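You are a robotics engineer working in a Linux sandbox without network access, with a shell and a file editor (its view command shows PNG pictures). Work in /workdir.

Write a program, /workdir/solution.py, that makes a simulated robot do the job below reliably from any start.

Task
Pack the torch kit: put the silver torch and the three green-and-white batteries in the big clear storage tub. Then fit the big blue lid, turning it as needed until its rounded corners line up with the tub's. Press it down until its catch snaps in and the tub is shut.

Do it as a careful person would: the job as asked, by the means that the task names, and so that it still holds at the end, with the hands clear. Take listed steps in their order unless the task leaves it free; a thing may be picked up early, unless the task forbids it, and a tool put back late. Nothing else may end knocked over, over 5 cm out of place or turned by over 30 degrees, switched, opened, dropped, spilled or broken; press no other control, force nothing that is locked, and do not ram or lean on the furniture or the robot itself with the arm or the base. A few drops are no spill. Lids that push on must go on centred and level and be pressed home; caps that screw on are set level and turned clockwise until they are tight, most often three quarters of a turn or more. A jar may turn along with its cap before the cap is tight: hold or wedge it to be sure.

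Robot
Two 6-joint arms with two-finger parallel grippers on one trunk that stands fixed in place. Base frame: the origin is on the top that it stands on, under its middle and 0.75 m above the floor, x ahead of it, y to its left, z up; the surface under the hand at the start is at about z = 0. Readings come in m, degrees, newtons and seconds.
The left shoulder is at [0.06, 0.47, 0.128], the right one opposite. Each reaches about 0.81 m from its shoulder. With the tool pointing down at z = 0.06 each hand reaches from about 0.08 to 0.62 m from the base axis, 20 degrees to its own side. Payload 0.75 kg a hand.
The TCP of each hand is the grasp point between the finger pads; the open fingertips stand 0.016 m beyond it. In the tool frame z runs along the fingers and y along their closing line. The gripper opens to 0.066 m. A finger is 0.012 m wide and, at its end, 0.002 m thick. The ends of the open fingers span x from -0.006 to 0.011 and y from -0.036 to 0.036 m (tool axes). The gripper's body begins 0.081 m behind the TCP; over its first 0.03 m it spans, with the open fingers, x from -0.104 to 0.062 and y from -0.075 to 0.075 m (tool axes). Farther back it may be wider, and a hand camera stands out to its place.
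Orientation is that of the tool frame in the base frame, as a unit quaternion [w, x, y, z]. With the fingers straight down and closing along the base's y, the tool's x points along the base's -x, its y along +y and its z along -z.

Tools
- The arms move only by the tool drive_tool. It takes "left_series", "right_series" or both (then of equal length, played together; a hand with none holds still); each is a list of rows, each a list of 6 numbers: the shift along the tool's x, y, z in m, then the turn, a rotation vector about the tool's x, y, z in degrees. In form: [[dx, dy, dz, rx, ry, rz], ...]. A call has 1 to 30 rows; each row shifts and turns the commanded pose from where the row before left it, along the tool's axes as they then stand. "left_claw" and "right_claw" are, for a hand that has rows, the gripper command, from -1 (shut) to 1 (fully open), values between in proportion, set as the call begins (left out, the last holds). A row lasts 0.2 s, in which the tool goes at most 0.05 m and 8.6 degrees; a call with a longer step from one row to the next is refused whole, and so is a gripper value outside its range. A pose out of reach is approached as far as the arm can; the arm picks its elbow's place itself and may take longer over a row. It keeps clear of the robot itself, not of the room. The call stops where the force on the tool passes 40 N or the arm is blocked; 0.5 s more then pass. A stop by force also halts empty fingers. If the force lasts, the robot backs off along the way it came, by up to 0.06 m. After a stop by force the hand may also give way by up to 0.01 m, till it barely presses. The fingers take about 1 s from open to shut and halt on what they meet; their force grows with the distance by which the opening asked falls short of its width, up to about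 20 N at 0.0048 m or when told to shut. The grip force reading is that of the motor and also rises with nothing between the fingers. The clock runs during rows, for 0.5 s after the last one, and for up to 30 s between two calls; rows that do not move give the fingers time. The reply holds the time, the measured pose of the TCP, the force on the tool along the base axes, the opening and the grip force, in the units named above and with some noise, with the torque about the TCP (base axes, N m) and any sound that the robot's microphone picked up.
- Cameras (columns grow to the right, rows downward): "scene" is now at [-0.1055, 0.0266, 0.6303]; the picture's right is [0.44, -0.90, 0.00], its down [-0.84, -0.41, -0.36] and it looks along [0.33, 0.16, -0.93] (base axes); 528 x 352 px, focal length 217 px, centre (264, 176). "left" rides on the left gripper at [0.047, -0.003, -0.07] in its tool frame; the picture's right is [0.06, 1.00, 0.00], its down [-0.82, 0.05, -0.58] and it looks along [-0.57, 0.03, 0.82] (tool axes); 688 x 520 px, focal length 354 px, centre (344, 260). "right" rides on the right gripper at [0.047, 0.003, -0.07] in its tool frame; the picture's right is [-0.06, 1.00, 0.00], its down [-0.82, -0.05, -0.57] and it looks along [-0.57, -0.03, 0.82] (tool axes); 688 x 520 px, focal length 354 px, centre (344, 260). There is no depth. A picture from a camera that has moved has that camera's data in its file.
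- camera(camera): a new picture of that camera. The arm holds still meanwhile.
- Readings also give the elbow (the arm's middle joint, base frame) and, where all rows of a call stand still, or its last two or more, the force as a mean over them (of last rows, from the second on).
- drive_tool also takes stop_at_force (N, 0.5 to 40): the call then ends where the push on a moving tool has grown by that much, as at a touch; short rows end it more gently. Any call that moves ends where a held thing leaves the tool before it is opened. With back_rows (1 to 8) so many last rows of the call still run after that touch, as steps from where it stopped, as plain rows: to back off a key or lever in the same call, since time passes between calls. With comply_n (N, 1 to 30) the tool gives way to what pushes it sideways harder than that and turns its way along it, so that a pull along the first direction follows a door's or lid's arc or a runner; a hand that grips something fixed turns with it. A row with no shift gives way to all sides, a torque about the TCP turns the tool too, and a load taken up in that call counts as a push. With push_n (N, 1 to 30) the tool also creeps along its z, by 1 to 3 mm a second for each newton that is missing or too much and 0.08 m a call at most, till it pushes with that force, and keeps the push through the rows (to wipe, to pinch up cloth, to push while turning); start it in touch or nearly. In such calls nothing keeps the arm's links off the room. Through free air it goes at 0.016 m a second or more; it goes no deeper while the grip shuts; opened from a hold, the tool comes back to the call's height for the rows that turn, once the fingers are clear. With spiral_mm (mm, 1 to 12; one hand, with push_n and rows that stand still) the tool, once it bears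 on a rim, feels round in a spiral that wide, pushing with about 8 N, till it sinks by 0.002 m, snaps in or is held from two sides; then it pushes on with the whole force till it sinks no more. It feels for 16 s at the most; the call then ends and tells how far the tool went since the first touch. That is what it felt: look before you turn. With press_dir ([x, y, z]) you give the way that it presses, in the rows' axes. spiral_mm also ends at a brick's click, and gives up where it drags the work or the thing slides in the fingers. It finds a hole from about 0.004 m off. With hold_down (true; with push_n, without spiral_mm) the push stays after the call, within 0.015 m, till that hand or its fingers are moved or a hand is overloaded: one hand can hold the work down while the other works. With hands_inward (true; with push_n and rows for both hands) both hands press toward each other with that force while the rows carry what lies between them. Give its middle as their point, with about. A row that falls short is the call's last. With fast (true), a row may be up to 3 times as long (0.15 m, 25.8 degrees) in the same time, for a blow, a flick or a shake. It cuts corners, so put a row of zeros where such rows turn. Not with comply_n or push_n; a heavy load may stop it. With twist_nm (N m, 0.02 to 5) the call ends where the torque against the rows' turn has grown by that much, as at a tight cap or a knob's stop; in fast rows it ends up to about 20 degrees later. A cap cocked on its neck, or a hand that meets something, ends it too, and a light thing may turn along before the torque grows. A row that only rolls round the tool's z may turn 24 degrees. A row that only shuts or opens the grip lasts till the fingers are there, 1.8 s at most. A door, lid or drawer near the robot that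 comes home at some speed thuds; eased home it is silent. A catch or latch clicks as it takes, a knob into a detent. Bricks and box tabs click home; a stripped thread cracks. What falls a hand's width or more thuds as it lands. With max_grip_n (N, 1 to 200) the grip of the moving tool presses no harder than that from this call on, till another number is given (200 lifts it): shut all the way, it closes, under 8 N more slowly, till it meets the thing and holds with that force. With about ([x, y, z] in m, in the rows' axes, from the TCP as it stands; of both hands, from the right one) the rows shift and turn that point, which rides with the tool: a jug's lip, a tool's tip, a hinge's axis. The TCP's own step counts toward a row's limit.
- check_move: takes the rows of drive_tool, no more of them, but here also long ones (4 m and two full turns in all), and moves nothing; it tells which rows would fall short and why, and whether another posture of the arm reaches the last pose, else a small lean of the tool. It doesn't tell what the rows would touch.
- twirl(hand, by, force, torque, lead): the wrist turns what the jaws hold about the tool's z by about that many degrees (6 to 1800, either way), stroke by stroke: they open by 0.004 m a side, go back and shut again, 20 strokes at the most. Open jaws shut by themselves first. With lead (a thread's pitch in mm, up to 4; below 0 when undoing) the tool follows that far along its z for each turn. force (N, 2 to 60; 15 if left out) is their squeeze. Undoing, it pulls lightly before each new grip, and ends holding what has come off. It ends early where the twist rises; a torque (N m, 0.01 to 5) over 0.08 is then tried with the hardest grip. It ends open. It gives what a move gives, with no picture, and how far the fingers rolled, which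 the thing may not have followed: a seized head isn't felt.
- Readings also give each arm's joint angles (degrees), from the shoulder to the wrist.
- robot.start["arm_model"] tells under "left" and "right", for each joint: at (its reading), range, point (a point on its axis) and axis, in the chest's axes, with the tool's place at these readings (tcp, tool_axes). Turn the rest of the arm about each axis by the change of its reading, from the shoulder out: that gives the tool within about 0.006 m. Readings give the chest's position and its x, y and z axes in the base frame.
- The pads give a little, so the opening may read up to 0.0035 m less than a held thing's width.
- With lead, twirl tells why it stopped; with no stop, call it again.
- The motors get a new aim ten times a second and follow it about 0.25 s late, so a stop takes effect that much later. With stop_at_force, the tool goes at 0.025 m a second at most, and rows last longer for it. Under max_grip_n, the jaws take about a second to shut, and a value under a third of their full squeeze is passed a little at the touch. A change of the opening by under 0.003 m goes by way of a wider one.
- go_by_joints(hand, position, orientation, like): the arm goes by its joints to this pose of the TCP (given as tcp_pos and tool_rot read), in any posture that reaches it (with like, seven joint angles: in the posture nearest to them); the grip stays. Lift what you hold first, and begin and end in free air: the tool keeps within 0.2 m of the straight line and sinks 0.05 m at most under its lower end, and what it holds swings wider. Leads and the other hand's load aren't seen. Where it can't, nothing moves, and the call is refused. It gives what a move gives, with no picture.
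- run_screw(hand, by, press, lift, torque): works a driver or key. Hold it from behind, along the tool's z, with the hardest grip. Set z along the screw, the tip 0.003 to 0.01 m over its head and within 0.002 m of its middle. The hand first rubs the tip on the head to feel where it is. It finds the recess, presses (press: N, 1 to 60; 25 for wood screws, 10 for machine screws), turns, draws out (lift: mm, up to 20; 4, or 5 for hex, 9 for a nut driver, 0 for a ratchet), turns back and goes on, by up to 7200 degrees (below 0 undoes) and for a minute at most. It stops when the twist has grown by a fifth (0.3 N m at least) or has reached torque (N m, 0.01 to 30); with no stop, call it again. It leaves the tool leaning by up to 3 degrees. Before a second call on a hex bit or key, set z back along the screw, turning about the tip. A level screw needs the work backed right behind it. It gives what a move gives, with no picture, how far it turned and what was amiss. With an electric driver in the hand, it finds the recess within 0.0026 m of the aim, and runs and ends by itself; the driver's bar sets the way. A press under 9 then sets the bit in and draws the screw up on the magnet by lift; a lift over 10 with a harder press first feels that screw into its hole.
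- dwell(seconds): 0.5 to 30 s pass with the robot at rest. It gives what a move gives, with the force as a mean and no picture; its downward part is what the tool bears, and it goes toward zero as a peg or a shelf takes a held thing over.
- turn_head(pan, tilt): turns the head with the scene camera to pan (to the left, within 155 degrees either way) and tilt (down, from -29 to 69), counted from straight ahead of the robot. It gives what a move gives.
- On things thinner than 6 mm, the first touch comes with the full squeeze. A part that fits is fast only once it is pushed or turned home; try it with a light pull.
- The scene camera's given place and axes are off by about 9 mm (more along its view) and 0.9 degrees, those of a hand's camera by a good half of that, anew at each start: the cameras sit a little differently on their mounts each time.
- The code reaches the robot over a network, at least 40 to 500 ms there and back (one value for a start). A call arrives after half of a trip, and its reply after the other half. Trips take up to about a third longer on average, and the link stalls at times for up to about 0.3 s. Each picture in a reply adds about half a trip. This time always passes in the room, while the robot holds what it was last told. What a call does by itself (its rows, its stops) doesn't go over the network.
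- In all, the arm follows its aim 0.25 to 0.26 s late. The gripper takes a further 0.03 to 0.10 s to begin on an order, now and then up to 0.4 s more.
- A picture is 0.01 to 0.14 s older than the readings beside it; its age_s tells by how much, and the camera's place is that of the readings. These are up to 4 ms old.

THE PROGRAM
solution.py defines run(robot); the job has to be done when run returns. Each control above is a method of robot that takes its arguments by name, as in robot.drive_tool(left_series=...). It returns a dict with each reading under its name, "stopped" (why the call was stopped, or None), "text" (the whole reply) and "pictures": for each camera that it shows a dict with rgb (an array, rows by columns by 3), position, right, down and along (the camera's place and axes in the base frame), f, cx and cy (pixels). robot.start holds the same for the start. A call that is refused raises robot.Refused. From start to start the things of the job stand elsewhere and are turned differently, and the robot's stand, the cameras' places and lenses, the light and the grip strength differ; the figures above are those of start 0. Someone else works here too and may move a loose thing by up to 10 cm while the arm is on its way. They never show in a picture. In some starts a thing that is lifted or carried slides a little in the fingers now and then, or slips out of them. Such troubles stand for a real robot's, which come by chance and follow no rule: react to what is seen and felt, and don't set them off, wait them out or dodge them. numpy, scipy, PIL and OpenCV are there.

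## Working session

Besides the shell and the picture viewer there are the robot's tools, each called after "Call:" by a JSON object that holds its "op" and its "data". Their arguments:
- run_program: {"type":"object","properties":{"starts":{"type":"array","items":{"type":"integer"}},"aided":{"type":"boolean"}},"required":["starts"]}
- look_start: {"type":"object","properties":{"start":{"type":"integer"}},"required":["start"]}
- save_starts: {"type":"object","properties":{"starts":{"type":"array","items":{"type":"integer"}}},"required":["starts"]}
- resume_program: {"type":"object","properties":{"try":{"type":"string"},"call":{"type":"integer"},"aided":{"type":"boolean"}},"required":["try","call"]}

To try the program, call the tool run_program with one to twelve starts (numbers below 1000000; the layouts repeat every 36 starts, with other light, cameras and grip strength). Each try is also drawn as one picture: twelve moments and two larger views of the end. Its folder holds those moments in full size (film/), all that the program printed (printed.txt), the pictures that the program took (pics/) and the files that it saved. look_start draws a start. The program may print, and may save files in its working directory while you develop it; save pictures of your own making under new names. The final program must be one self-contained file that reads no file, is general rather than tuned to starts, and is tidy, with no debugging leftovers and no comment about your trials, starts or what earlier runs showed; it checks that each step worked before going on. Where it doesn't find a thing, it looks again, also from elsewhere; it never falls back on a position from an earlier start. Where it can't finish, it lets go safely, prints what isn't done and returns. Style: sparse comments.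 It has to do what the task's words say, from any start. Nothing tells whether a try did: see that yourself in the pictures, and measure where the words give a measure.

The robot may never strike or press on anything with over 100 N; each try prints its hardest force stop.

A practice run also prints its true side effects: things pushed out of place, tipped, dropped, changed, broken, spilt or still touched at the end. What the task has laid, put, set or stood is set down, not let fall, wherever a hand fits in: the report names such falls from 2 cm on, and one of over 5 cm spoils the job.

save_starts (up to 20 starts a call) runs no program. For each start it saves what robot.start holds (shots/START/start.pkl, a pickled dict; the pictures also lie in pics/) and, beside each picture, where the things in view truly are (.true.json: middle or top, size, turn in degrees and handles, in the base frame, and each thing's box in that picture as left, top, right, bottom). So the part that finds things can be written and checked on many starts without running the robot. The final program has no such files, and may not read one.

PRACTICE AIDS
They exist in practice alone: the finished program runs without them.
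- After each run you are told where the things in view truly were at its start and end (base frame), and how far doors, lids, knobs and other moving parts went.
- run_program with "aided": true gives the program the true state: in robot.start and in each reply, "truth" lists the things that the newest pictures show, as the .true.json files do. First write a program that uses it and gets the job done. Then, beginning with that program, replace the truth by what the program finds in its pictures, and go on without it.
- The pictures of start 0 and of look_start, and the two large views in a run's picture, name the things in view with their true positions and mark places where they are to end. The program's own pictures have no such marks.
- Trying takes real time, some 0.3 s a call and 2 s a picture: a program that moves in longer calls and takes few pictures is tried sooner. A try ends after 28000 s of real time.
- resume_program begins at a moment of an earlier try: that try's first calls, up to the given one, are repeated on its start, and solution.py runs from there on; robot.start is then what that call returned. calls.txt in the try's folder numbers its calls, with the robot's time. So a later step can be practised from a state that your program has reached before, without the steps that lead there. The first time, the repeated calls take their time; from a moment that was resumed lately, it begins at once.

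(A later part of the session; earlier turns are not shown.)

View /workdir/dev/ov0.png

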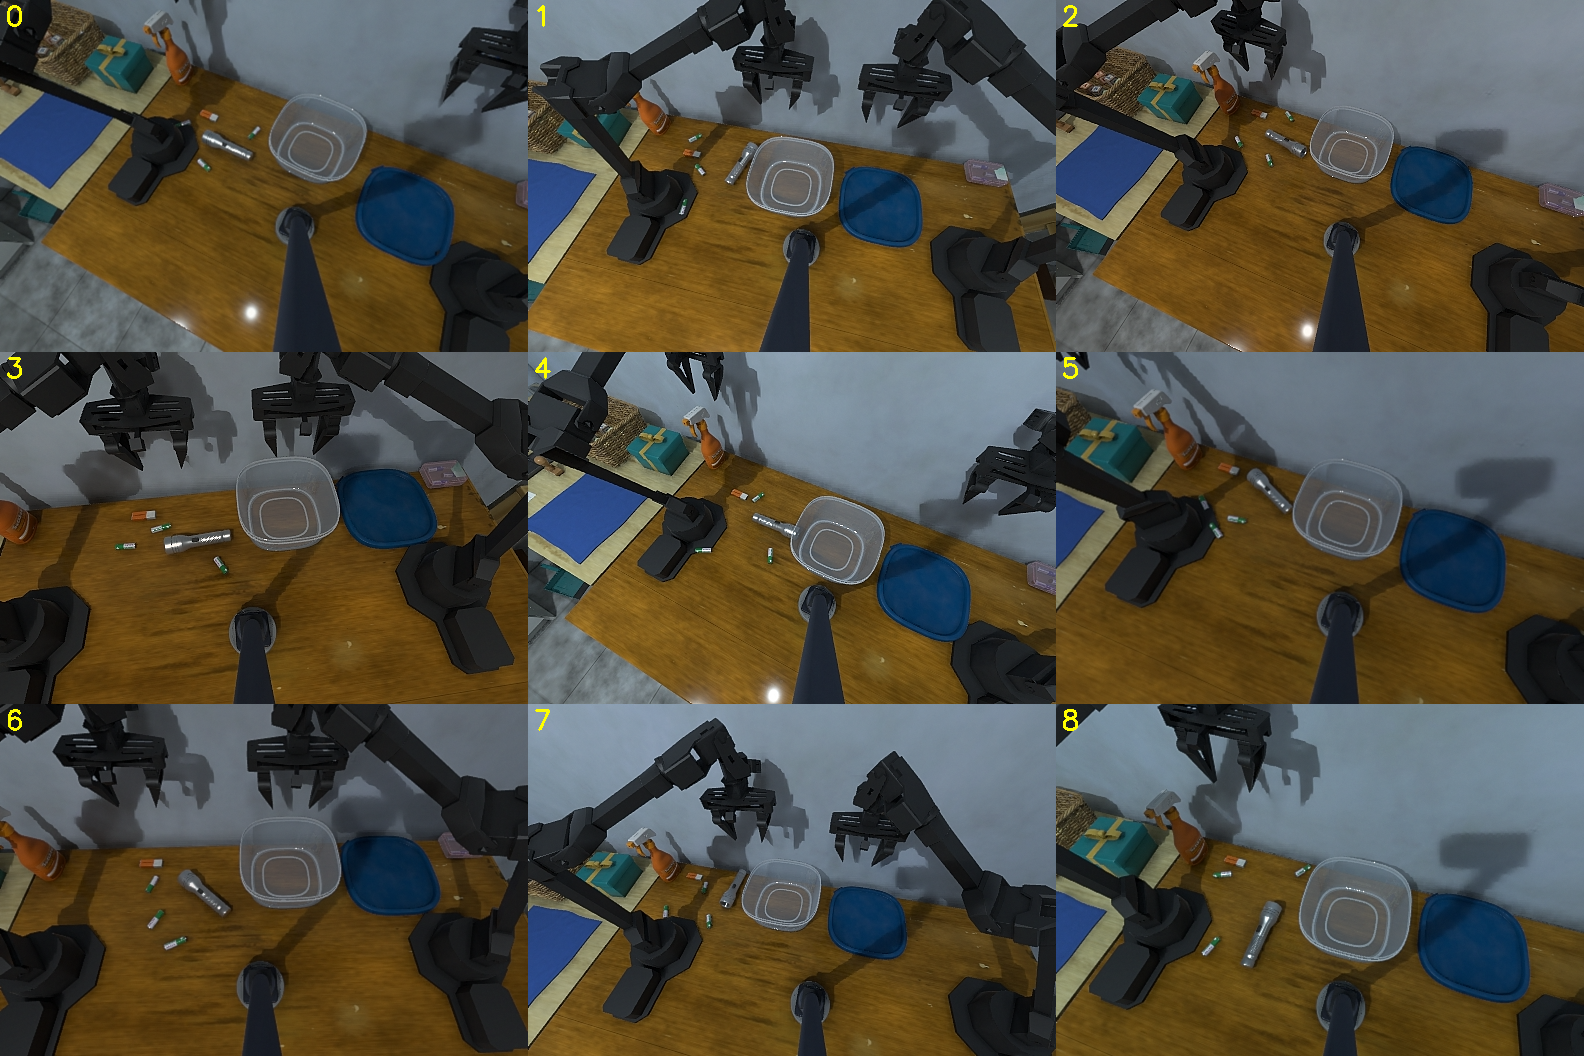

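View /workdir/dev/ov1.png

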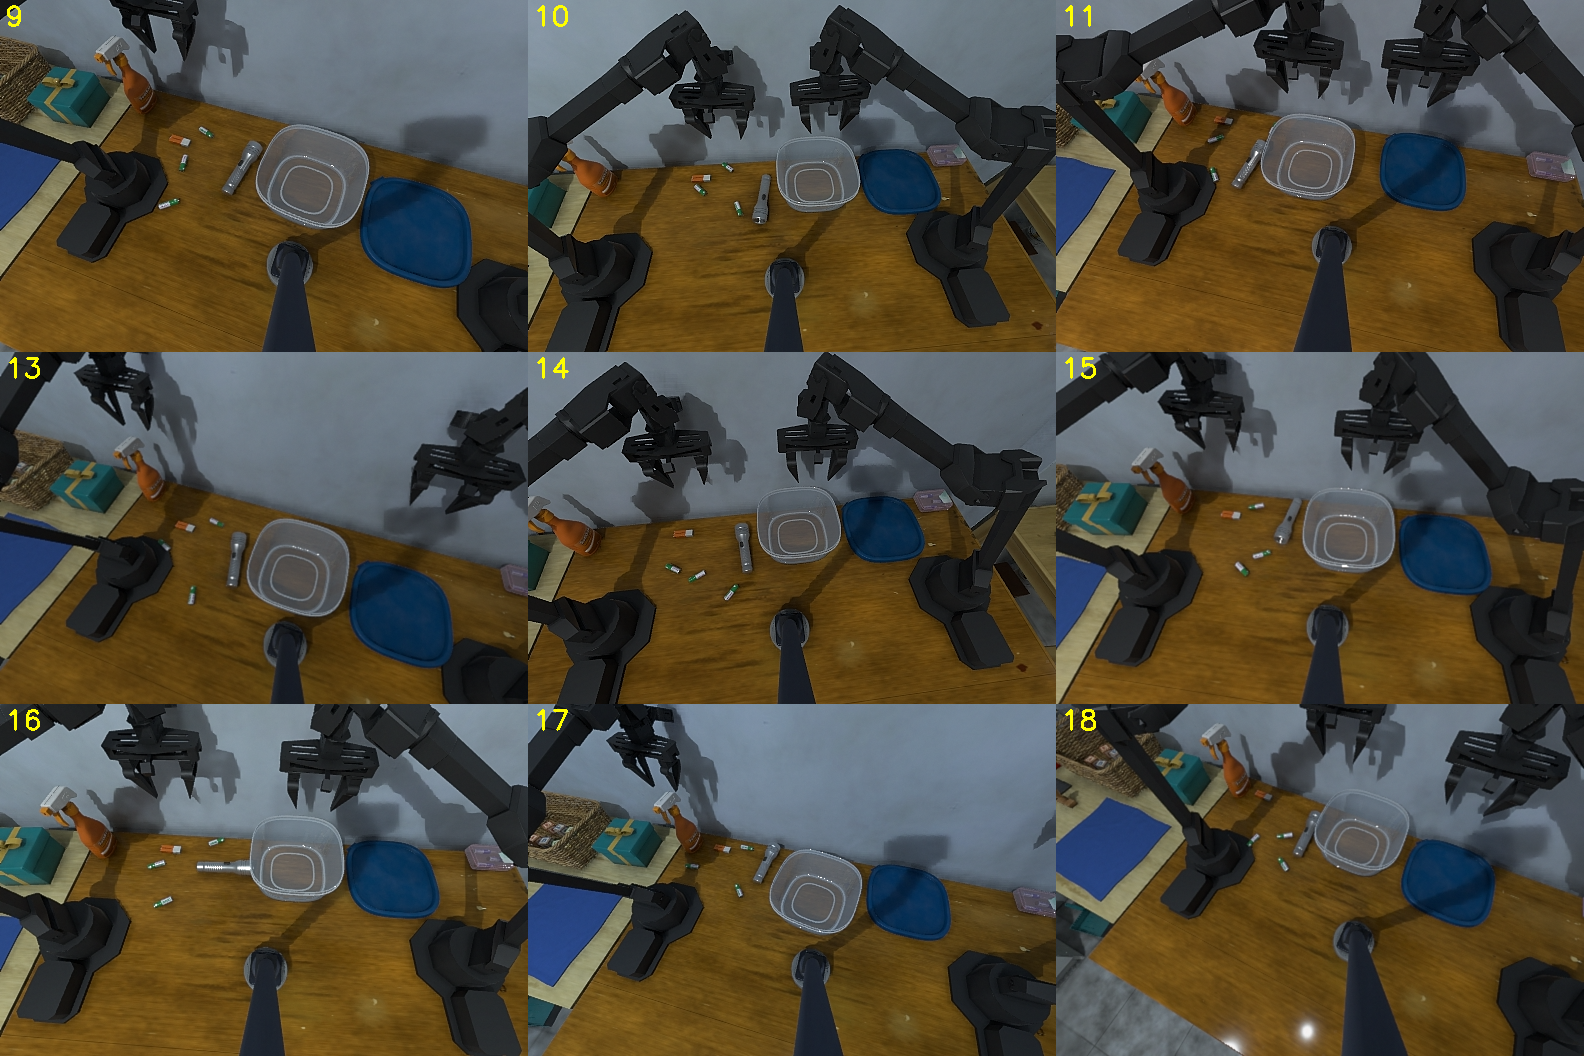

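```bash
cd /workdir; cat > dev/ov2.py <<'E'
import pickle, json, glob, os, numpy as np, cv2
S=sorted(int(s) for s in os.listdir('shots'))
for s in S:
    d=pickle.load(open(f'shots/{s}/start.pkl','rb'))
    seen={}
    for c in ['scene','left','right']:
        for t in json.load(open(f'shots/{s}/pics/000_{c}.true.json'))['things']:
            seen[(t['name'],tuple(t['centre']))]=t
    f=lambda n:[t for t in seen.values() if t['name']==n]
    g=lambda t:'(%.3f %.3f %4d)'%(t['centre'][0],t['centre'][1],t['yaw'])
    sh=d['arm_model']['left']['point'][0]
    bs=[t for t in f('battery') if t['centre'][2]<0.009]
    print('%2d'%s,'sh %.2f'%sh[1],'tub',*map(g,f('clear storage tub')),'lid',*map(g,f('blue tub lid')),'T',*map(g,f('torch')),'B',*map(g,bs),'minr %.3f'%min(np.hypot(t['centre'][0]-sh[0],t['centre'][1]-sh[1]) for t in bs), 'spray', *['%.3f %.3f'%tuple(t['centre'][:2]) for t in f('surface spray bottle')])
    names={t['name'] for t in seen.values()}-{'battery','torch','clear storage tub','blue tub lid','eraser','gift box','gift box lid','surface spray bottle','surface spray bottle trigger','pink battery box'}
    if names: print(names)
E
python3 dev/ov2.py
```

```text
 0 sh 0.47 tub (0.247 0.041  -93) lid (0.173 -0.270  -90) T (0.141 0.281   89) B (0.058 0.320 -109) (0.225 0.232  167) (0.156 0.462  139) minr 0.096 spray 0.325 0.570
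 1 sh 0.47 tub (0.191 0.070  -90) lid (0.191 -0.220  -90) T (0.231 0.256  -16) B (0.047 0.389    8) (0.309 0.468  -41) (0.184 0.393   54) minr 0.082 spray
 2 sh 0.47 tub (0.290 0.069  -90) lid (0.290 -0.221  -90) T (0.250 0.295 -103) B (0.167 0.317 -136) (0.370 0.333 -126) (0.196 0.455 -127) minr 0.137 spray 0.325 0.570
{'pink battery box lid'}
 3 sh 0.47 tub (0.290 -0.117  -90) lid (0.290 -0.407  -90) T (0.239 0.113   95) B (0.168 0.061 -150) (0.295 0.214  -78) (0.252 0.302   87) minr 0.255 spray
 4 sh 0.47 tub (0.184 0.020  -90) lid (0.184 -0.270  -90) T (0.174 0.220  -90) B (0.074 0.186 -155) (0.253 0.333  -20) (-0.001 0.387  116) minr 0.103 spray 0.325 0.570
 5 sh 0.47 tub (0.240 0.062  -90) lid T (0.250 0.284   63) B (0.096 0.374   59) (0.145 0.337  -82) (0.160 0.449   52) minr 0.102 spray 0.275 0.570
{'pink battery box lid'}
 6 sh 0.47 tub (0.290 -0.080  -90) lid (0.290 -0.370  -90) T (0.231 0.139   47) B (0.108 0.202  -67) (0.271 0.286  160) (0.170 0.259  -30) minr 0.238 spray 0.325 0.570
 7 sh 0.47 tub (0.290 0.141  -90) lid (0.290 -0.149  -90) T (0.317 0.338  178) B (0.169 0.376 -152) (0.296 0.456 -167) (0.172 0.544   29) minr 0.134 spray
 8 sh 0.47 tub (0.209 0.023  -88) lid T (0.101 0.228   -2) B (0.041 0.334  -16) (0.318 0.194  -35) (0.237 0.409  114) minr 0.137 spray 0.272 0.519
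{'pink battery box lid'}
 9 sh 0.47 tub (0.207 0.008  176) lid (0.188 -0.270  -90) T (0.202 0.192  -10) B (0.051 0.336  -51) (0.290 0.338 -108) (0.172 0.355 -168) minr 0.134 spray 0.325 0.570
{'pink battery box lid'}
10 sh 0.47 tub (0.290 -0.116  -90) lid (0.290 -0.406  -90) T (0.246 0.054  171) B (0.293 0.260 -135) (0.216 0.132 -160) (0.380 0.178   47) minr 0.314 spray
11 sh 0.47 tub (0.223 0.107  180) lid (0.290 -0.232  -90) T (0.190 0.288  -15) B (0.140 0.388   37) (0.341 0.261   -6) (0.264 0.434  -53) minr 0.115 spray
13 sh 0.47 tub (0.185 0.020  -90) lid (0.185 -0.270  -90) T (0.173 0.197   13) B (0.041 0.272   18) (0.153 0.427   67) (0.282 0.308 -100) minr 0.102 spray 0.325 0.570
14 sh 0.47 tub (0.290 -0.057  -90) lid (0.290 -0.347  -90) T (0.255 0.118    6) B (0.122 0.157  -40) (0.182 0.262  118) (0.216 0.337   59) minr 0.205 spray
15 sh 0.47 tub (0.256 -0.030  -90) lid (0.256 -0.320  -90) T (0.305 0.153  170) B (0.180 0.214  -66) (0.350 0.277  110) (0.127 0.258 -127) minr 0.222 spray 0.325 0.520
16 sh 0.47 tub (0.290 -0.063  -90) lid (0.290 -0.353  -90) T (0.280 0.137  -90) B (0.162 0.295  122) (0.379 0.180  -62) (0.281 0.347  114) minr 0.203 spray 0.325 0.520
17 sh 0.47 tub (0.208 0.030   81) lid (0.290 -0.264  -90) T (0.307 0.222   -7) B (0.186 0.279   40) (0.366 0.315  -91) (0.239 0.478   97) minr 0.179 spray 0.325 0.520
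{'pink battery box lid'}
18 sh 0.47 tub (0.290 0.099  -90) lid (0.290 -0.191  -90) T (0.249 0.258    2) B (0.127 0.279   59) (0.221 0.326  126) (0.160 0.411  169) minr 0.116 spray 0.325 0.570
19 sh 0.47 tub (0.229 -0.083 -178) lid (0.290 -0.371  -90) T (0.206 0.094 -173) B (0.296 0.255  -82) (0.374 0.204  -56) (0.133 0.203   23) minr 0.277 spray
20 sh 0.47 tub (0.244 -0.058  -99) lid (0.290 -0.377  -90) T (0.336 0.163 -160) B (0.133 0.161 -117) (0.274 0.333 -113) (0.267 0.390 -176) minr 0.222 spray 0.325 0.570
21 sh 0.47 tub (0.290 -0.056  -90) lid (0.290 -0.346  -90) T (0.323 0.157 -130) B (0.111 0.188    7) (0.243 0.360  100) (0.219 0.421  -25) minr 0.166 spray 0.325 0.570
{'pink battery box lid'}
22 sh 0.47 tub (0.266 -0.079  -89) lid (0.290 -0.345  -90) T (0.184 0.116  159) B (0.217 0.237   39) (0.378 0.272  173) (0.240 0.385   -7) minr 0.199 spray 0.325 0.570
23 sh 0.47 tub (0.211 -0.048  -98) lid (0.290 -0.327  -90) T (0.250 0.205    2) B (0.193 0.148    9) (0.371 0.278   -2) (0.276 0.310 -152) minr 0.269 spray 0.325 0.570
{'pink battery box lid'}
24 sh 0.47 tub (0.290 0.032  -90) lid (0.290 -0.258  -90) T (0.280 0.232  -90) B (0.263 0.441 -115) (0.201 0.248  -60) (0.159 0.415  160) minr 0.113 spray
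25 sh 0.47 tub (0.282 0.068  -95) lid (0.290 -0.203  -90) T (0.312 0.293   -8) B (0.186 0.500  -20) (0.300 0.380  145) (0.147 0.410   29) minr 0.106 spray
26 sh 0.47 tub (0.230 0.020  -90) lid (0.230 -0.270  -90) T (0.220 0.220  -90) B (0.156 0.185   93) (0.346 0.382 -120) (0.226 0.401 -173) minr 0.180 spray 0.325 0.570
{'pink battery box lid'}
27 sh 0.47 tub (0.290 -0.070  -90) lid (0.290 -0.360  -90) T (0.312 0.150   70) B (0.198 0.097  -88) (0.266 0.355   45) (0.221 0.239  -72) minr 0.236 spray
28 sh 0.47 tub (0.290 -0.045  -90) lid (0.290 -0.335  -90) T (0.151 0.146  171) B (0.274 0.370 -141) (0.381 0.244   40) (0.312 0.425   21) minr 0.236 spray 0.325 0.570
{'pink battery box lid'}
29 sh 0.47 tub (0.302 -0.059   91) lid (0.290 -0.328  -90) T (0.314 0.108    1) B (0.216 0.236  118) (0.343 0.215  156) (0.132 0.210  130) minr 0.270 spray
30 sh 0.47 tub (0.266 0.062   88) lid (0.247 -0.270  -90) T (0.149 0.225    2) B (0.210 0.445  176) (0.329 0.297  -66) (0.106 0.358   18) minr 0.121 spray 0.325 0.570
{'pink battery box lid'}
31 sh 0.47 tub (0.290 -0.065  -90) lid (0.290 -0.355  -90) T (0.280 0.135  -90) B (0.373 0.257   19) (0.347 0.155 -156) (0.375 0.320   82) minr 0.349 spray 0.325 0.520
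32 sh 0.47 tub (0.290 -0.101  -90) lid (0.290 -0.391  -90) T (0.327 0.094 -178) B (0.379 0.169  152) (0.218 0.163   39) (0.169 0.310 -139) minr 0.194 spray
33 sh 0.47 tub (0.290 -0.139  -90) lid (0.290 -0.429  -90) T (0.205 0.044   16) B (0.123 0.229  -84) (0.343 0.156  160) (0.158 0.158  138) minr 0.249 spray
34 sh 0.47 tub (0.290 -0.163  -90) lid (0.290 -0.453  -90) T (0.280 0.037  -90) B (0.148 0.127  -88) (0.350 0.121   97) (0.120 0.245   46) minr 0.233 spray 0.325 0.520
35 sh 0.47 tub (0.203 0.020  -90) lid (0.203 -0.270  -90) T (0.279 0.219   23) B (0.125 0.225   78) (0.154 0.421   37) (0.081 0.384  -94) minr 0.089 spray 0.275 0.570
48 sh 0.47 tub (0.229 0.050    3) lid T (0.143 0.242  -12) B (0.069 0.345  -12) (0.139 0.343  -99) (0.232 0.360    6) minr 0.125 spray 0.269 0.516
{'pink battery box lid'}
```

```bash
cd /workdir; cat > dev/xlib.py <<'E'
import numpy as np, pickle, time
from scipy.spatial.transform import Rotation as Rot
np.set_printoptions(precision=4, suppress=True, linewidth=200)
def q2R(q): return Rot.from_quat([q[1],q[2],q[3],q[0]]).as_matrix()
def R2q(R):
    q=Rot.from_matrix(R).as_quat(); return [float(q[3]),float(q[0]),float(q[1]),float(q[2])]
DOWN=np.diag([-1.,1,-1])
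def ori(yaw=0,pitch=0,roll=0):
    # yaw about base z; pitch>0 leans fingers toward the tool's +x (camera looks more straight down)
    return Rot.from_euler('z',yaw,degrees=True).as_matrix()@DOWN@Rot.from_euler('YX',[pitch,roll],degrees=True).as_matrix()
class X:
    def __init__(s,robot):
        s.r=robot; s.last=robot.start; s.log=[]
        s.cmd={h:s.pose(h) for h in ('left','right')}
    def pose(s,h,r=None):
        r=r or s.last
        return np.array(r[h+'_tcp_pos']),q2R(r[h+'_tool_rot'])
    def rows(s,h,p,R,step=0.04,ang=8,n=None,frm=None):
        p0,R0=frm or s.cmd[h]
        rv=Rot.from_matrix(R0.T@R).as_rotvec()
        n=n or int(max(1,np.ceil(np.linalg.norm(p-p0)/step),np.ceil(np.degrees(np.linalg.norm(rv))/ang)))
        out=[];Rc=R0
        for i in range(n):
            d=Rc.T@(p-p0)/n
            out.append([float(v) for v in d]+[float(v) for v in np.degrees(rv/n)])
            Rc=Rc@Rot.from_rotvec(rv/n).as_matrix()
        return out
    def move(s,h,p,R=None,step=0.04,ang=8,hold=0,verbose=False,**kw):
        p=np.array(p,float); R=s.cmd[h][1] if R is None else R
        rows=s.rows(h,p,R,step,ang)+[[0.]*6]*hold
        while rows:
            r=s.r.drive_tool(**{h+'_series':rows[:30]},**kw); rows=rows[30:]
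            s.last=r
        s.cmd[h]=(p,R)
        mp,mR=s.pose(h)
        print(h,'t %.1f'%r['time_s'],'cmd',p,'err mm',np.round((mp-p)*1e3,1),'rot',np.round(np.degrees(Rot.from_matrix(mR@R.T).as_rotvec()),1),'F',r[h+'_ft_force'],'w',r[h+'_width'],'g',r[h+'_gripper_force'],'stop',r['stopped'],'pics',list(r.get('pictures',{})))
        if verbose: print(r['text'])
        return r
    def cam(s,c,tag=''):
        r=s.r.camera(camera=c); 
        s.log.append(dict(tag=tag,cam=c,reply={k:v for k,v in r.items()},last={k:v for k,v in s.last.items() if k!='pictures'}))
        return r
    def save(s,name='log.pkl'):
        pickle.dump(s.log,open(name,'wb'))
E
cat > dev/e1.py <<'E'
def run(robot):
    x=X(robot)
    print(robot.start.keys()); print(robot.start.get('truth'))
    r=x.move('right',[0.19,-0.22,0.25],ori(0,30),verbose=True)
    print(r.keys())
    r=x.cam('right','lid top'); print(r.keys()); print(r['text']); print(r.get('truth'))
    x.move('right',[0.20,-0.22,0.12],ori(0,0)); x.cam('right')
    x.move('right',[0.29,-0.22,0.05],ori(0,0)); x.cam('right')
    x.move('right',[0.25,-0.16,0.05],ori(45,0)); x.cam('right')
    x.move('right',[0.27,-0.29,0.05],ori(-45,0)); x.cam('right')
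    x.move('right',[0.27,-0.29,0.08],ori(60,0));
    x.move('right',[0.19,-0.33,0.04],ori(90,0)); x.cam('right')
    x.move('right',[0.19,-0.30,0.25],ori(90,0));
    x.move('left',[0.19,0.07,0.30],ori(0,30)); x.cam('left')
    x.move('left',[0.24,0.07,0.16],ori(0,0)); x.cam('left')
    x.move('left',[0.19,0.19,0.16],ori(-90,0)); x.cam('left')
    x.move('left',[0.19,0.30,0.2],ori(-90,0)); x.cam('left')
    x.move('left',[0.19,0.30,0.2],ori(-90,35)); x.cam('left')
    x.move('left',[0.17,0.35,0.2],ori(-60,45)); x.cam('left')
    x.cam('scene')
    for rr in (0.08,0.1,0.12,0.14,0.16):
      for yaw,pitch,roll in ((-90,0,0),(0,0,0),(-90,20,0),(-90,40,0),(0,0,20),(0,0,-20),(90,0,0)):
        p=np.array([0.06,0.47-rr,0.012]);R=ori(yaw,pitch,roll)
        try:
            rows=x.rows('left',p+[0,-0.05,0.1],R,n=4)+x.rows('left',p,R,n=5,frm=(p+[0,-0.05,0.1],R))
            r=robot.check_move(left_series=rows)
            print(rr,yaw,pitch,roll,r['text'])
        except robot.Refused as e: print(rr,yaw,pitch,'ref',e)
    x.save()
E
cat dev/xlib.py dev/e1.py > solution.py
```

```text
(no output)
```

Call:
{"op": "run_program", "data": {"starts": [1], "aided": true}}

```text
start 1: the program ran to its end; ended at 34 s after 62 calls; force stops 0; side effects: none; picture: runs/003_start1/film.png
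truly, at the start (base frame, m): torch middle [0.231, 0.256, 0.022], turned -16.0 degrees; clear storage tub middle [0.191, 0.07, 0.054], turned -90.0 degrees; battery middle [0.047, 0.389, 0.007], turned 8.0 degrees; battery middle [0.309, 0.468, 0.007], turned -41.0 degrees; battery middle [0.184, 0.393, 0.007], turned 54.0 degrees; blue tub lid middle [0.191, -0.22, 0.007], turned -90.0 degrees; eraser middle [0.241, 0.45, 0.006], turned -90.0 degrees
truly, at the end (base frame, m): torch middle [0.231, 0.256, 0.022], turned -16.0 degrees; clear storage tub middle [0.191, 0.07, 0.054], turned -90.0 degrees; battery middle [0.047, 0.389, 0.007], turned 8.0 degrees; battery middle [0.309, 0.468, 0.007], turned -41.0 degrees; battery middle [0.184, 0.393, 0.007], turned 54.0 degrees; eraser middle [0.241, 0.45, 0.006], turned -90.0 degrees; blue tub lid middle [0.191, -0.22, 0.007], turned -90.0 degrees; surface spray bottle trigger middle [0.294, 0.62, 0.18], turned to -0.0 degrees (shut 0.0, open 20.0); surface spray bottle middle [0.325, 0.62, 0.112], turned 0.0 degrees; pink battery box lid middle [0.37, -0.559, 0.028], turned to -0.0 degrees (shut 0.0, open 110.0); pink battery box middle [0.37, -0.559, 0.011], turned -90.0 degrees; battery middle [0.396, -0.548, 0.011], turned -89.0 degrees
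truly, parts that move: pink battery box lid turns from 0 (shut) to 110 (open) degrees: -0 at the start, -0 to -0 on the way, -0 at the end; surface spray bottle trigger turns from 0 (shut) to 20 (open) degrees: -0 at the start, -0 to -0 on the way, -0 at the end
 0.018 m and 0.0 degrees; no clear posture reaches the last pose from here)
0.12 90 0 0 left hand would fall short: row 4, 5, 6, 7, 8, 9 (row 4: joint 6 at its end (1 is at the shoulder); short by 0.004 m and 3.0 degrees; no clear posture reaches the last pose from here; it does with the tool turned by [21.0, 21.0, 0.0] degrees about the base axes)
0.14 -90 0 0 left hand would fall short: row 9 (row 9: the arm would meet the robot's body; short by 0.008 m and 0.0 degrees; no clear posture reaches the last pose from here; it does with the tool turned by [11.0, 11.0, 0.0] degrees about the base axes)
0.14 0 0 0 left hand would fall short: row 7, 8, 9 (row 7: the arm would meet the robot's body; short by 0.007 m and 0.0 degrees; no clear posture reaches the last pose from here)
0.14 -90 20 0 every row is in reach
0.14 -90 40 0 every row is in reach
0.14 0 0 20 left hand would fall short: row 6, 7, 8, 9 (row 6: the arm would meet the robot's body; short by 0.005 m and 0.0 degrees; no clear posture reaches the last pose from here)
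0.14 0 0 -20 left hand would fall short: row 9 (row 9: the arm would meet the robot's body; short by 0.024 m and 0.0 degrees; no clear posture reaches the last pose from here; it does with the tool turned by [21.0, 20.0, 7.0] degrees about the base axes)
0.14 90 0 0 left hand would fall short: row 4, 5, 6, 7, 8, 9 (row 4: joint 6 at its end (1 is at the shoulder); short by 0.003 m and 3.0 degrees; no clear posture reaches the last pose from here; it does with the tool turned by [11.0, 11.0, 0.0] degrees about the base axes)
0.16 -90 0 0 every row is in reach
0.16 0 0 0 left hand would fall short: row 9 (row 9: the arm would meet the robot's body; short by 0.02 m and 0.0 degrees; no clear posture reaches the last pose from here; it does with the tool turned by [11.0, 11.0, 0.0] degrees about the base axes)
0.16 -90 20 0 every row is in reach
0.16 -90 40 0 every row is in reach
0.16 0 0 20 left hand would fall short: row 7, 8, 9 (row 7: the arm would meet the robot's body; short by 0.006 m and 0.0 degrees; no clear posture reaches the last pose from here; it does with the tool turned by [30.0, 0.0, 0.0] degrees about the base axes)
0.16 0 0 -20 every row is in reach
0.16 90 0 0 left hand would fall short: row 4, 5, 6, 7, 8, 9 (row 4: joint 6 at its end (1 is at the shoulder); short by 0.004 m and 3.0 degrees; no clear posture reaches the last pose from here; it does with the tool turned by [11.0, 11.0, 0.0] degrees about the base axes)
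```

```bash
cd /workdir/runs/003_start1; ls . pics film; cut -c1-330 printed.txt | head -95; head -5 calls.txt
```

```text
.:
calls.txt
film
film.png
log.pkl
pics
printed.txt
solution.py

film:
00_0s.png
01_7s.png
02_7s.png
03_14s.png
04_19s.png
05_19s.png
06_25s.png
07_25s.png
08_29s.png
09_34s.png
10_34s.png
11_34s.png

pics:
000_left.json
000_left.png
000_right.json
000_right.png
000_scene.json
000_scene.png
002_right.json
002_right.png
004_right.json
004_right.png
006_right.json
006_right.png
009_right.json
009_right.png
011_right.json
011_right.png
015_right.json
015_right.png
018_left.json
018_left.png
021_left.json
021_left.png
023_left.json
023_left.png
026_left.json
026_left.png
028_left.json
028_left.png
030_left.json
030_left.png
031_scene.json
031_scene.png
dict_keys(['stopped', 'text', 'time_s', 'left_tcp_pos', 'left_tool_rot', 'left_ft_force', 'left_ft_torque', 'left_width', 'left_gripper_force', 'left_joint angles', 'left_elbow', 'right_tcp_pos', 'right_tool_rot', 'right_ft_force', 'right_ft_torque', 'right_width', 'right_gripper_force', 'right_joint angles', 'right_elbow', 'che
[{'name': 'torch', 'centre': [0.231, 0.256, 0.022], 'size': [0.167, 0.044, 0.044], 'yaw': -16.0, 'tilt': 0, 'foot_top_z': [0.0, 0.044], 'handles': [[0.208, 0.262, 0.018]]}, {'name': 'clear storage tub', 'centre': [0.191, 0.07, 0.054], 'size': [0.241, 0.241, 0.108], 'yaw': -90.0, 'tilt': 0, 'foot_top_z': [0.0, 0.109]}, {'name': '
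right t 1.5 cmd [ 0.19 -0.22  0.25] err mm [ 3.6  4.  -3.6] rot [-0.5 -0.5  0. ] F [8.2, 9.4, 2.6] w 0.0661 g 0.0 stop None pics []
time_s: 1.5
left_tcp_pos: [0.2648, 0.1185, 0.2951]
left_tool_rot: [-0.002, 0.001, 1.0, 0.006]
left_ft_force: [0.3, 0.5, -0.7]
left_ft_torque: [-0.24, -0.05, -0.05]
left_width: 0.0662
left_gripper_force: 0.0
left_joint angles: [59.8, 12.2, 0.0, 61.1, -0.1, 107.4, 59.6]
left_elbow: [0.1208, 0.3654, 0.4106]
right_tcp_pos: [0.1936, -0.216, 0.2464]
right_tool_rot: [-0.255, 0.001, 0.967, -0.004]
right_ft_force: [8.2, 9.4, 2.6]
right_ft_torque: [0.17, -0.28, -0.17]
right_width: 0.0661
right_gripper_force: 0.0
right_joint angles: [47.7, -2.7, 0.0, 94.7, 22.3, 108.0, 51.0]
right_elbow: [0.0917, -0.4376, 0.4314]
right joints allow a turn about the tool's z of: [120.0, -220.0]
chest position: [0.0001, -0.0, 0.128]
chest axes: [[1.0, 0.0, 0.0], [0.0, 1.0, 0.0], [0.0, 0.0, 1.0]]
head pan, tilt: [11.7, 62.0]
dict_keys(['stopped', 'text', 'time_s', 'left_tcp_pos', 'left_tool_rot', 'left_ft_force', 'left_ft_torque', 'left_width', 'left_gripper_force', 'left_joint angles', 'left_elbow', 'right_tcp_pos', 'right_tool_rot', 'right_ft_force', 'right_ft_torque', 'right_width', 'right_gripper_force', 'right_joint angles', 'right_elbow', "rig
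dict_keys(['stopped', 'text', 'taken', 'truth', 'pictures'])
taken
[{'name': 'torch', 'centre': [0.231, 0.256, 0.022], 'size': [0.167, 0.044, 0.044], 'yaw': -16.0, 'tilt': 0, 'foot_top_z': [0.0, 0.044], 'handles': [[0.208, 0.262, 0.018]]}, {'name': 'clear storage tub', 'centre': [0.191, 0.07, 0.054], 'size': [0.241, 0.241, 0.108], 'yaw': -90.0, 'tilt': 0, 'foot_top_z': [0.0, 0.109]}, {'name': '
right t 3.3 cmd [ 0.2  -0.22  0.12] err mm [ 1.   0.9 -0.5] rot [-0.5  0.5 -0.1] F [6.1, 10.3, 0.2] w 0.0661 g 0.1 stop None pics []
right t 4.7 cmd [ 0.29 -0.22  0.05] err mm [-3.2 -1.1  3.3] rot [ 0.1 -0.1  0.1] F [-6.9, -8.3, 0.6] w 0.0661 g 0.0 stop None pics []
right t 6.8 cmd [ 0.25 -0.16  0.05] err mm [ 0.7 -1.7  3.2] rot [ 0.4 -0.2 -0.3] F [-6.3, -10.2, -0.4] w 0.0661 g 0.0 stop None pics []
right t 10.1 cmd [ 0.27 -0.29  0.05] err mm [-0.2  2.1 -1.8] rot [-0.2  0.4  0.7] F [9.1, 7.9, -3.5] w 0.0661 g 0.0 stop None pics []
right t 13.8 cmd [ 0.27 -0.29  0.08] err mm [-3.4 -1.2 -6.5] rot [-0.1  0.7 -0.5] F [0.5, 1.4, -9.4] w 0.0661 g 0.0 stop None pics []
right t 15.2 cmd [ 0.19 -0.33  0.04] err mm [1.7 1.5 0.7] rot [ 0.   0.2 -0.4] F [8.1, 7.4, -1.7] w 0.0661 g 0.0 stop None pics []
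right t 17.3 cmd [ 0.19 -0.3   0.25] err mm [-1.2 -2.3 -3. ] rot [ 0.7 -0.1  0.2] F [-2.8, -4.8, -5.9] w 0.0661 g 0.1 stop None pics []
left t 18.8 cmd [0.19 0.07 0.3 ] err mm [1.3 2.8 2.7] rot [-0.5 -1.   0.3] F [-10.5, 19.3, -13.4] w 0.0662 g 0.0 stop None pics []
left t 20.5 cmd [0.24 0.07 0.16] err mm [ 0.6 -1.7 -9.5] rot [ 1.   0.9 -0.2] F [8.9, -18.2, 3.2] w 0.0662 g 0.1 stop None pics []
left t 23.9 cmd [0.19 0.19 0.16] err mm [-0.1 -1.8 -4.2] rot [0.6 0.1 0.3] F [5.2, -13.6, 2.6] w 0.0662 g 0.1 stop None pics []
left t 25.3 cmd [0.19 0.3  0.2 ] err mm [ 2.1 -4.3 -1.3] rot [-0.4 -0.4 -0.1] F [6.3, -7.2, 4.0] w 0.0662 g 0.2 stop None pics []
left t 27.3 cmd [0.19 0.3  0.2 ] err mm [-0.7  1.6 -0.2] rot [-1.2 -0.5  0.1] F [-3.9, 10.5, -5.5] w 0.0662 g 0.1 stop None pics []
left t 29.0 cmd [0.17 0.35 0.2 ] err mm [ 1.4 -3.  -0.9] rot [-1.  -0.6 -0.6] F [3.5, -7.0, 1.5] w 0.0662 g 0.1 stop None pics []
0.08 -90 0 0 left hand would fall short: row 6, 7, 8, 9 (row 6: the arm would meet the robot's body; short by 0.02 m and 0.0 degrees; no clear posture reaches the last pose from here)
0.08 0 0 0 left hand would fall short: row 5, 6, 7, 8, 9 (row 5: the arm would meet the robot's body; short by 0.017 m and 0.0 degrees; no clear posture reaches the last pose from here)
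0.08 -90 20 0 left hand would fall short: row 5, 6, 7, 8, 9 (row 5: the arm would meet the robot's body; short by 0.004 m and 0.0 degrees; no clear posture reaches the last pose from here)
0.08 -90 40 0 left hand would fall short: row 5, 6, 7, 8, 9 (row 5: the arm would meet the robot's body; short by 0.007 m and 0.0 degrees; no clear posture reaches the last pose from here)
0.08 0 0 20 left hand would fall short: row 4, 5, 6, 7, 8, 9 (row 4: the arm would meet the robot's body; short by 0.008 m and 5.0 degrees; no clear posture reaches the last pose from here)
0.08 0 0 -20 left hand would fall short: row 5, 6, 7, 8, 9 (row 5: the arm would meet the robot's body; short by 0.004 m and 0.0 degrees; no clear posture reaches the last pose from here)
0.08 90 0 0 left hand would fall short: row 5, 6, 7, 8, 9 (row 5: joint 6 at its end (1 is at the shoulder); short by 0.019 m and 2.0 degrees; no clear posture reaches the last pose from here)
0.1 -90 0 0 left hand would fall short: row 7, 8, 9 (row 7: the arm would meet the robot's body; short by 0.008 m and 0.0 degrees; no clear posture reaches the last pose from here)
0.1 0 0 0 left hand would fall short: row 5, 6, 7, 8, 9 (row 5: the arm would meet the robot's body; short by 0.01 m and 0.0 degrees; no clear posture reaches the last pose from here)
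0.1 -90 20 0 left hand would fall short: row 7, 8, 9 (row 7: the arm would meet the robot's body; short by 0.004 m and 0.0 degrees; no clear posture reaches the last pose from here)
0.1 -90 40 0 left hand would fall short: row 7, 8, 9 (row 7: the arm would meet the robot's body; short by 0.013 m and 0.0 degrees; no clear posture reaches the last pose from here; it does with the tool turned by [21.0, 17.0, 14.0] degrees about the base axes)
0.1 0 0 20 left hand would fall short: row 5, 6, 7, 8, 9 (row 5: the arm would meet the robot's body; short by 0.014 m and 0.0 degrees; no clear posture reaches the last pose from here)
0.1 0 0 -20 left hand would fall short: row 6, 7, 8, 9 (row 6: the arm would meet the robot's body; short by 0.025 m and 0.0 degrees; no clear posture reaches the last pose from here)
0.1 90 0 0 left hand would fall short: row 4, 5, 6, 7, 8, 9 (row 4: joint 6 at its end (1 is at the shoulder); short by 0.003 m and 3.0 degrees; no clear posture reaches the last pose from here)
0.12 -90 0 0 left hand would fall short: row 8, 9 (row 8: the arm would meet the robot's body; short by 0.007 m and 0.0 degrees; no clear posture reaches the last pose from here; it does with the tool turned by [15.0, 0.0, 0.0] degrees about the base axes)
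0.12 0 0 0 left hand would fall short: row 6, 7, 8, 9 (row 6: the arm would meet the robot's body; short by 0.008 m and 0.0 degrees; no clear posture reaches the last pose from here)
0.12 -90 20 0 every row is in reach
0.12 -90 40 0 every row is in reach
0.12 0 0 20 left hand would fall short: row 6, 7, 8, 9 (row 6: the arm would meet the robot's body; short by 0.02 m and 0.0 degrees; no clear posture reaches the last pose from here)
0.12 0 0 -20 left hand would fall short: row 7, 8, 9 (row 7: the arm would meet the robot's body; short by 0.018 m and 0.0 degrees; no clear posture reaches the last pose from here)
0.12 90 0 0 left hand would fall short: row 4, 5, 6, 7, 8, 9 (row 4: joint 6 at its end (1 is at the shoulder); short by 0.004 m and 3.0 degrees; no clear posture reaches the last pose from here; it does with the tool turned by [21.0, 21.0, 0.0] degrees about the base axes)
0.14 -90 0 0 left hand would fall short: row 9 (row 9: the arm would meet the robot's body; short by 0.008 m and 0.0 degrees; no clear posture reaches the last pose from here; it does with the tool turned by [11.0, 11.0, 0.0] degrees about the base axes)
0.14 0 0 0 left hand would fall short: row 7, 8, 9 (row 7: the arm would meet the robot's body; short by 0.007 m and 0.0 degrees; no clear posture reaches the last pose from here)
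0.14 -90 20 0 every row is in reach
0.14 -90 40 0 every row is in reach
0.14 0 0 20 left hand would fall short: row 6, 7, 8, 9 (row 6: the arm would meet the robot's body; short by 0.005 m and 0.0 degrees; no clear posture reaches the last pose from here)
0.14 0 0 -20 left hand would fall short: row 9 (row 9: the arm would meet the robot's body; short by 0.024 m and 0.0 degrees; no clear posture reaches the last pose from here; it does with the tool turned by [21.0, 20.0, 7.0] degrees about the base axes)
0.14 90 0 0 left hand would fall short: row 4, 5, 6, 7, 8, 9 (row 4: joint 6 at its end (1 is at the shoulder); short by 0.003 m and 3.0 degrees; no clear posture reaches the last pose from here; it does with the tool turned by [11.0, 11.0, 0.0] degrees about the base axes)
0.16 -90 0 0 every row is in reach
0.16 0 0 0 left hand would fall short: row 9 (row 9: the arm would meet the robot's body; short by 0.02 m and 0.0 degrees; no clear posture reaches the last pose from here; it does with the tool turned by [11.0, 11.0, 0.0] degrees about the base axes)
0.16 -90 20 0 every row is in reach
0.16 -90 40 0 every row is in reach
0.16 0 0 20 left hand would fall short: row 7, 8, 9 (row 7: the arm would meet the robot's body; short by 0.006 m and 0.0 degrees; no clear posture reaches the last pose from here; it does with the tool turned by [30.0, 0.0, 0.0] degrees about the base axes)
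0.16 0 0 -20 every row is in reach
0.16 90 0 0 left hand would fall short: row 4, 5, 6, 7, 8, 9 (row 4: joint 6 at its end (1 is at the shoulder); short by 0.004 m and 3.0 degrees; no clear posture reaches the last pose from here; it does with the tool turned by [11.0, 11.0, 0.0] degrees about the base axes)
1 1.5 s drive_tool
2 1.6 s camera
3 3.3 s drive_tool
4 3.4 s camera
5 4.7 s drive_tool
```

```bash
cd /workdir; cat > dev/mont.py <<'E'
import sys, cv2, numpy as np, os
# usage: mont.py out cols scale files...
out,cols,sc=sys.argv[1],int(sys.argv[2]),float(sys.argv[3])
ims=[]
for f in sys.argv[4:]:
    im=cv2.imread(f); im=cv2.resize(im,None,fx=sc,fy=sc,interpolation=cv2.INTER_AREA if sc<1 else cv2.INTER_CUBIC)
    cv2.putText(im,os.path.basename(f)[:-4],(4,16),0,0.5,(0,255,255),1); ims.append(im)
H=max(i.shape[0] for i in ims);W=max(i.shape[1] for i in ims)
ims=[cv2.copyMakeBorder(i,0,H-i.shape[0],0,W-i.shape[1],0) for i in ims]
while len(ims)%cols: ims.append(np.zeros_like(ims[0]))
cv2.imwrite(out,np.vstack([np.hstack(ims[i:i+cols]) for i in range(0,len(ims),cols)]))
E
P=runs/003_start1/pics; python3 dev/mont.py dev/m.png 3 0.95 $P/00[2469]_right.png $P/01[15]_right.png;  python3 dev/mont.py dev/m2.png 3 0.8 $P/0[123]?_left.png
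```

```text
(no output)
```

View /workdir/dev/m.png

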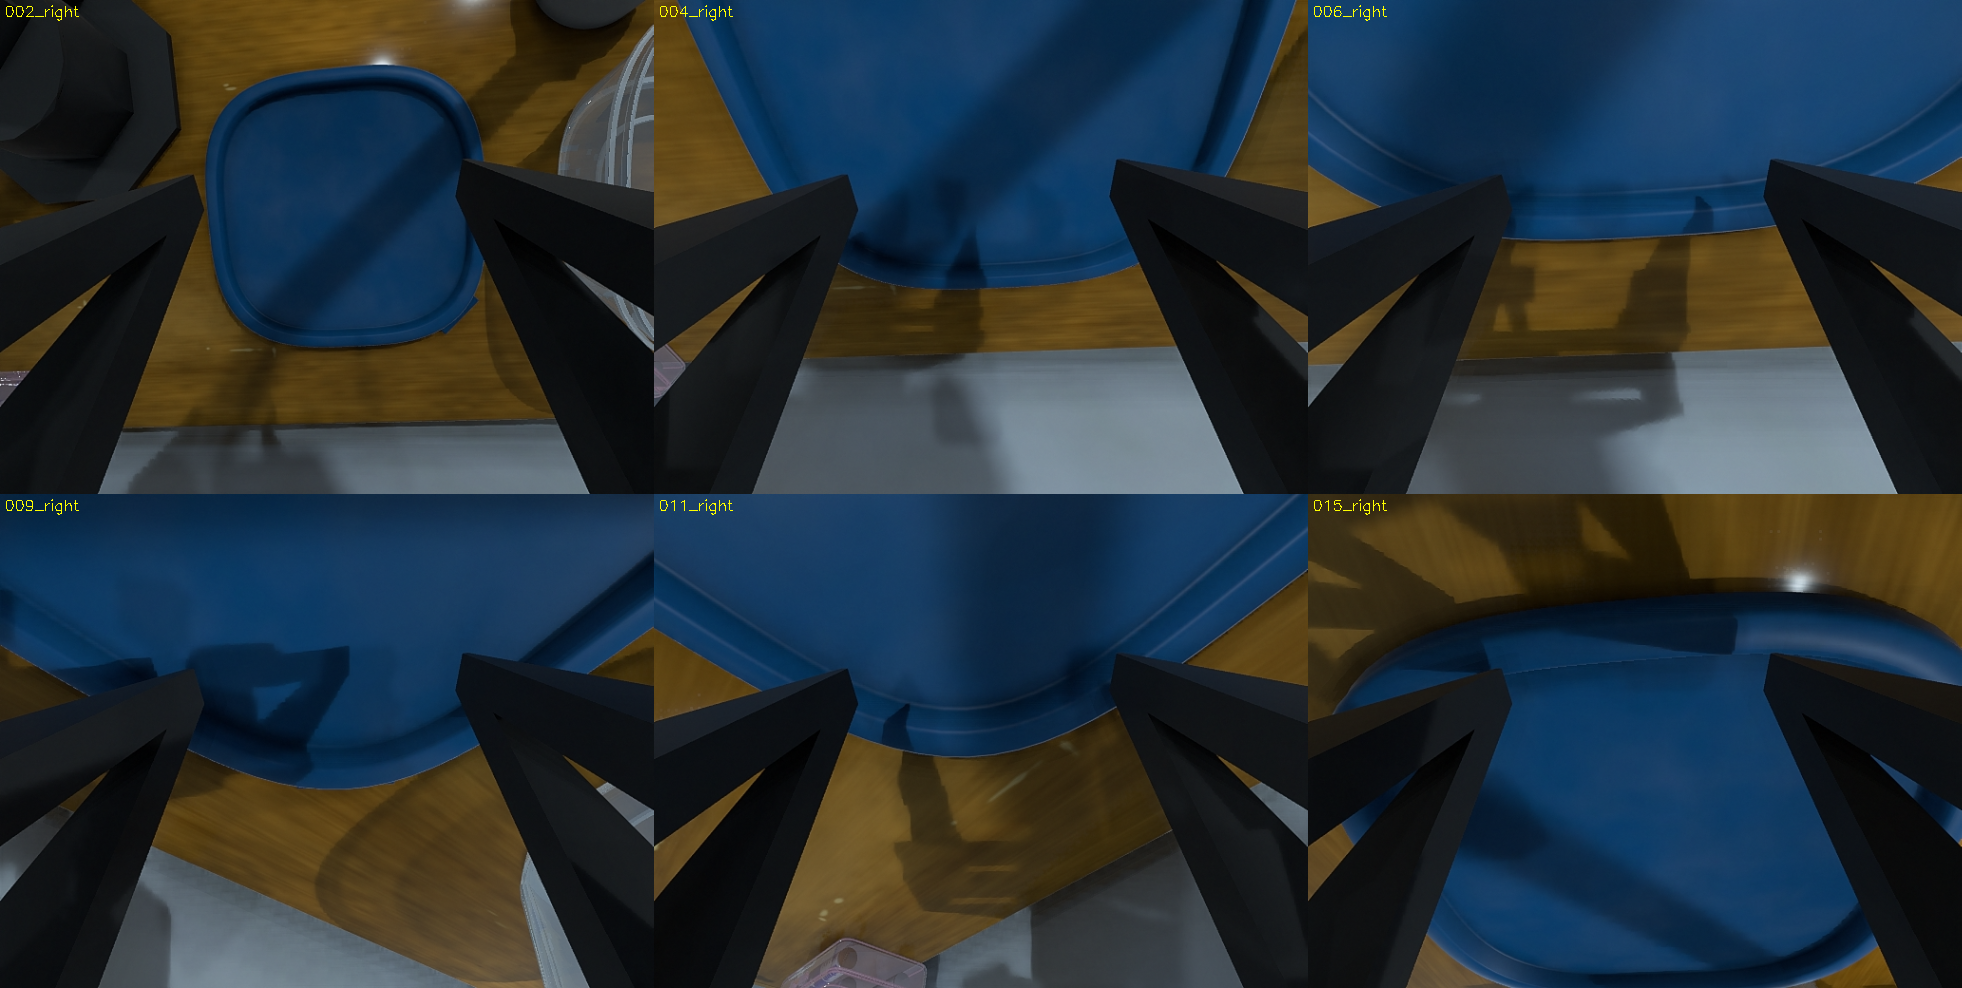

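View /workdir/dev/m2.png

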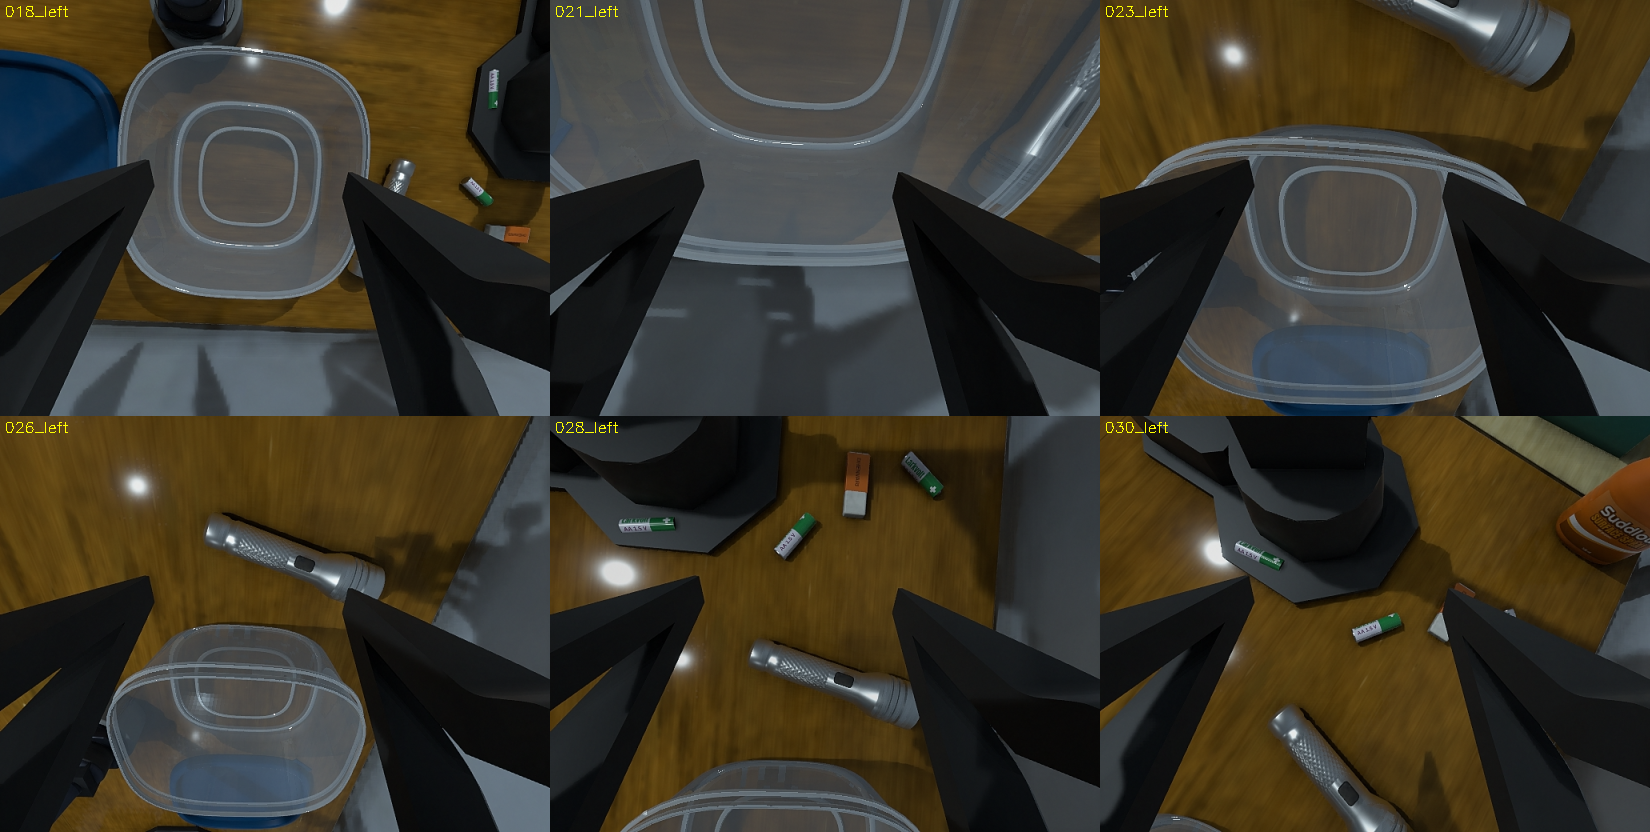

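```bash
cd /workdir; cat > dev/e2.py <<'E'
import re
def run(robot):
    x=X(robot)
    x.move('left',[0.2,0.30,0.22],ori(-50,20))
    def lim(az,z,lean,spin,side=0):
        u=np.array([np.cos(np.radians(az)),np.sin(np.radians(az)),0])
        R=ori(az,lean,side)@Rot.from_euler('z',spin,degrees=True).as_matrix()
        p0=np.array([0.06,0.47,z])+u*0.25
        p1=np.array([0.06,0.47,z])+u*0.17
        rows=x.rows('left',p0,R,n=1)+x.rows('left',p1,R,n=1,frm=(p0,R))+x.rows('left',p1-u*0.112,R,n=28,frm=(p1,R))
        t=robot.check_move(left_series=rows)['text']
        m=re.search(r'\(row (\d+): ([^;]*); short by ([\d.]+) m',t)
        if not m: return '  ok '
        k=int(m.group(1)); why='b' if 'body' in m.group(2) else ('j'+m.group(2)[6] if 'joint' in m.group(2) else m.group(2))
        return '%3d%-2s'%(round(1000*(0.17-(k-2)*0.004+float(m.group(3)))),why) if k>2 else ' -%d%-2s'%(k,why)
    for claw in (1,-0.2):
        x.move('left',x.cmd['left'][0],hold=6,left_claw=claw)
        for az in (-90,0):
            for spin in (0,45,90):
                print('claw',claw,'az',az,'spin',spin)
                for z in ((0.012,0.025,0.05,0.09) if spin==0 else (0.012,0.04)):
                    print('  z',z,*[lim(az,z,lean,spin) for lean in (0,10,20,30,40,50,60,70)])
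    for az in (-135,-115,-70,-45,-20,20,40):
        print('az',az,*[lim(az,0.012,lean,0) for lean in (0,10,20,30,40,50,60,70)])
E
cat dev/xlib.py dev/e2.py > solution.py
```

```text
(no output)
```

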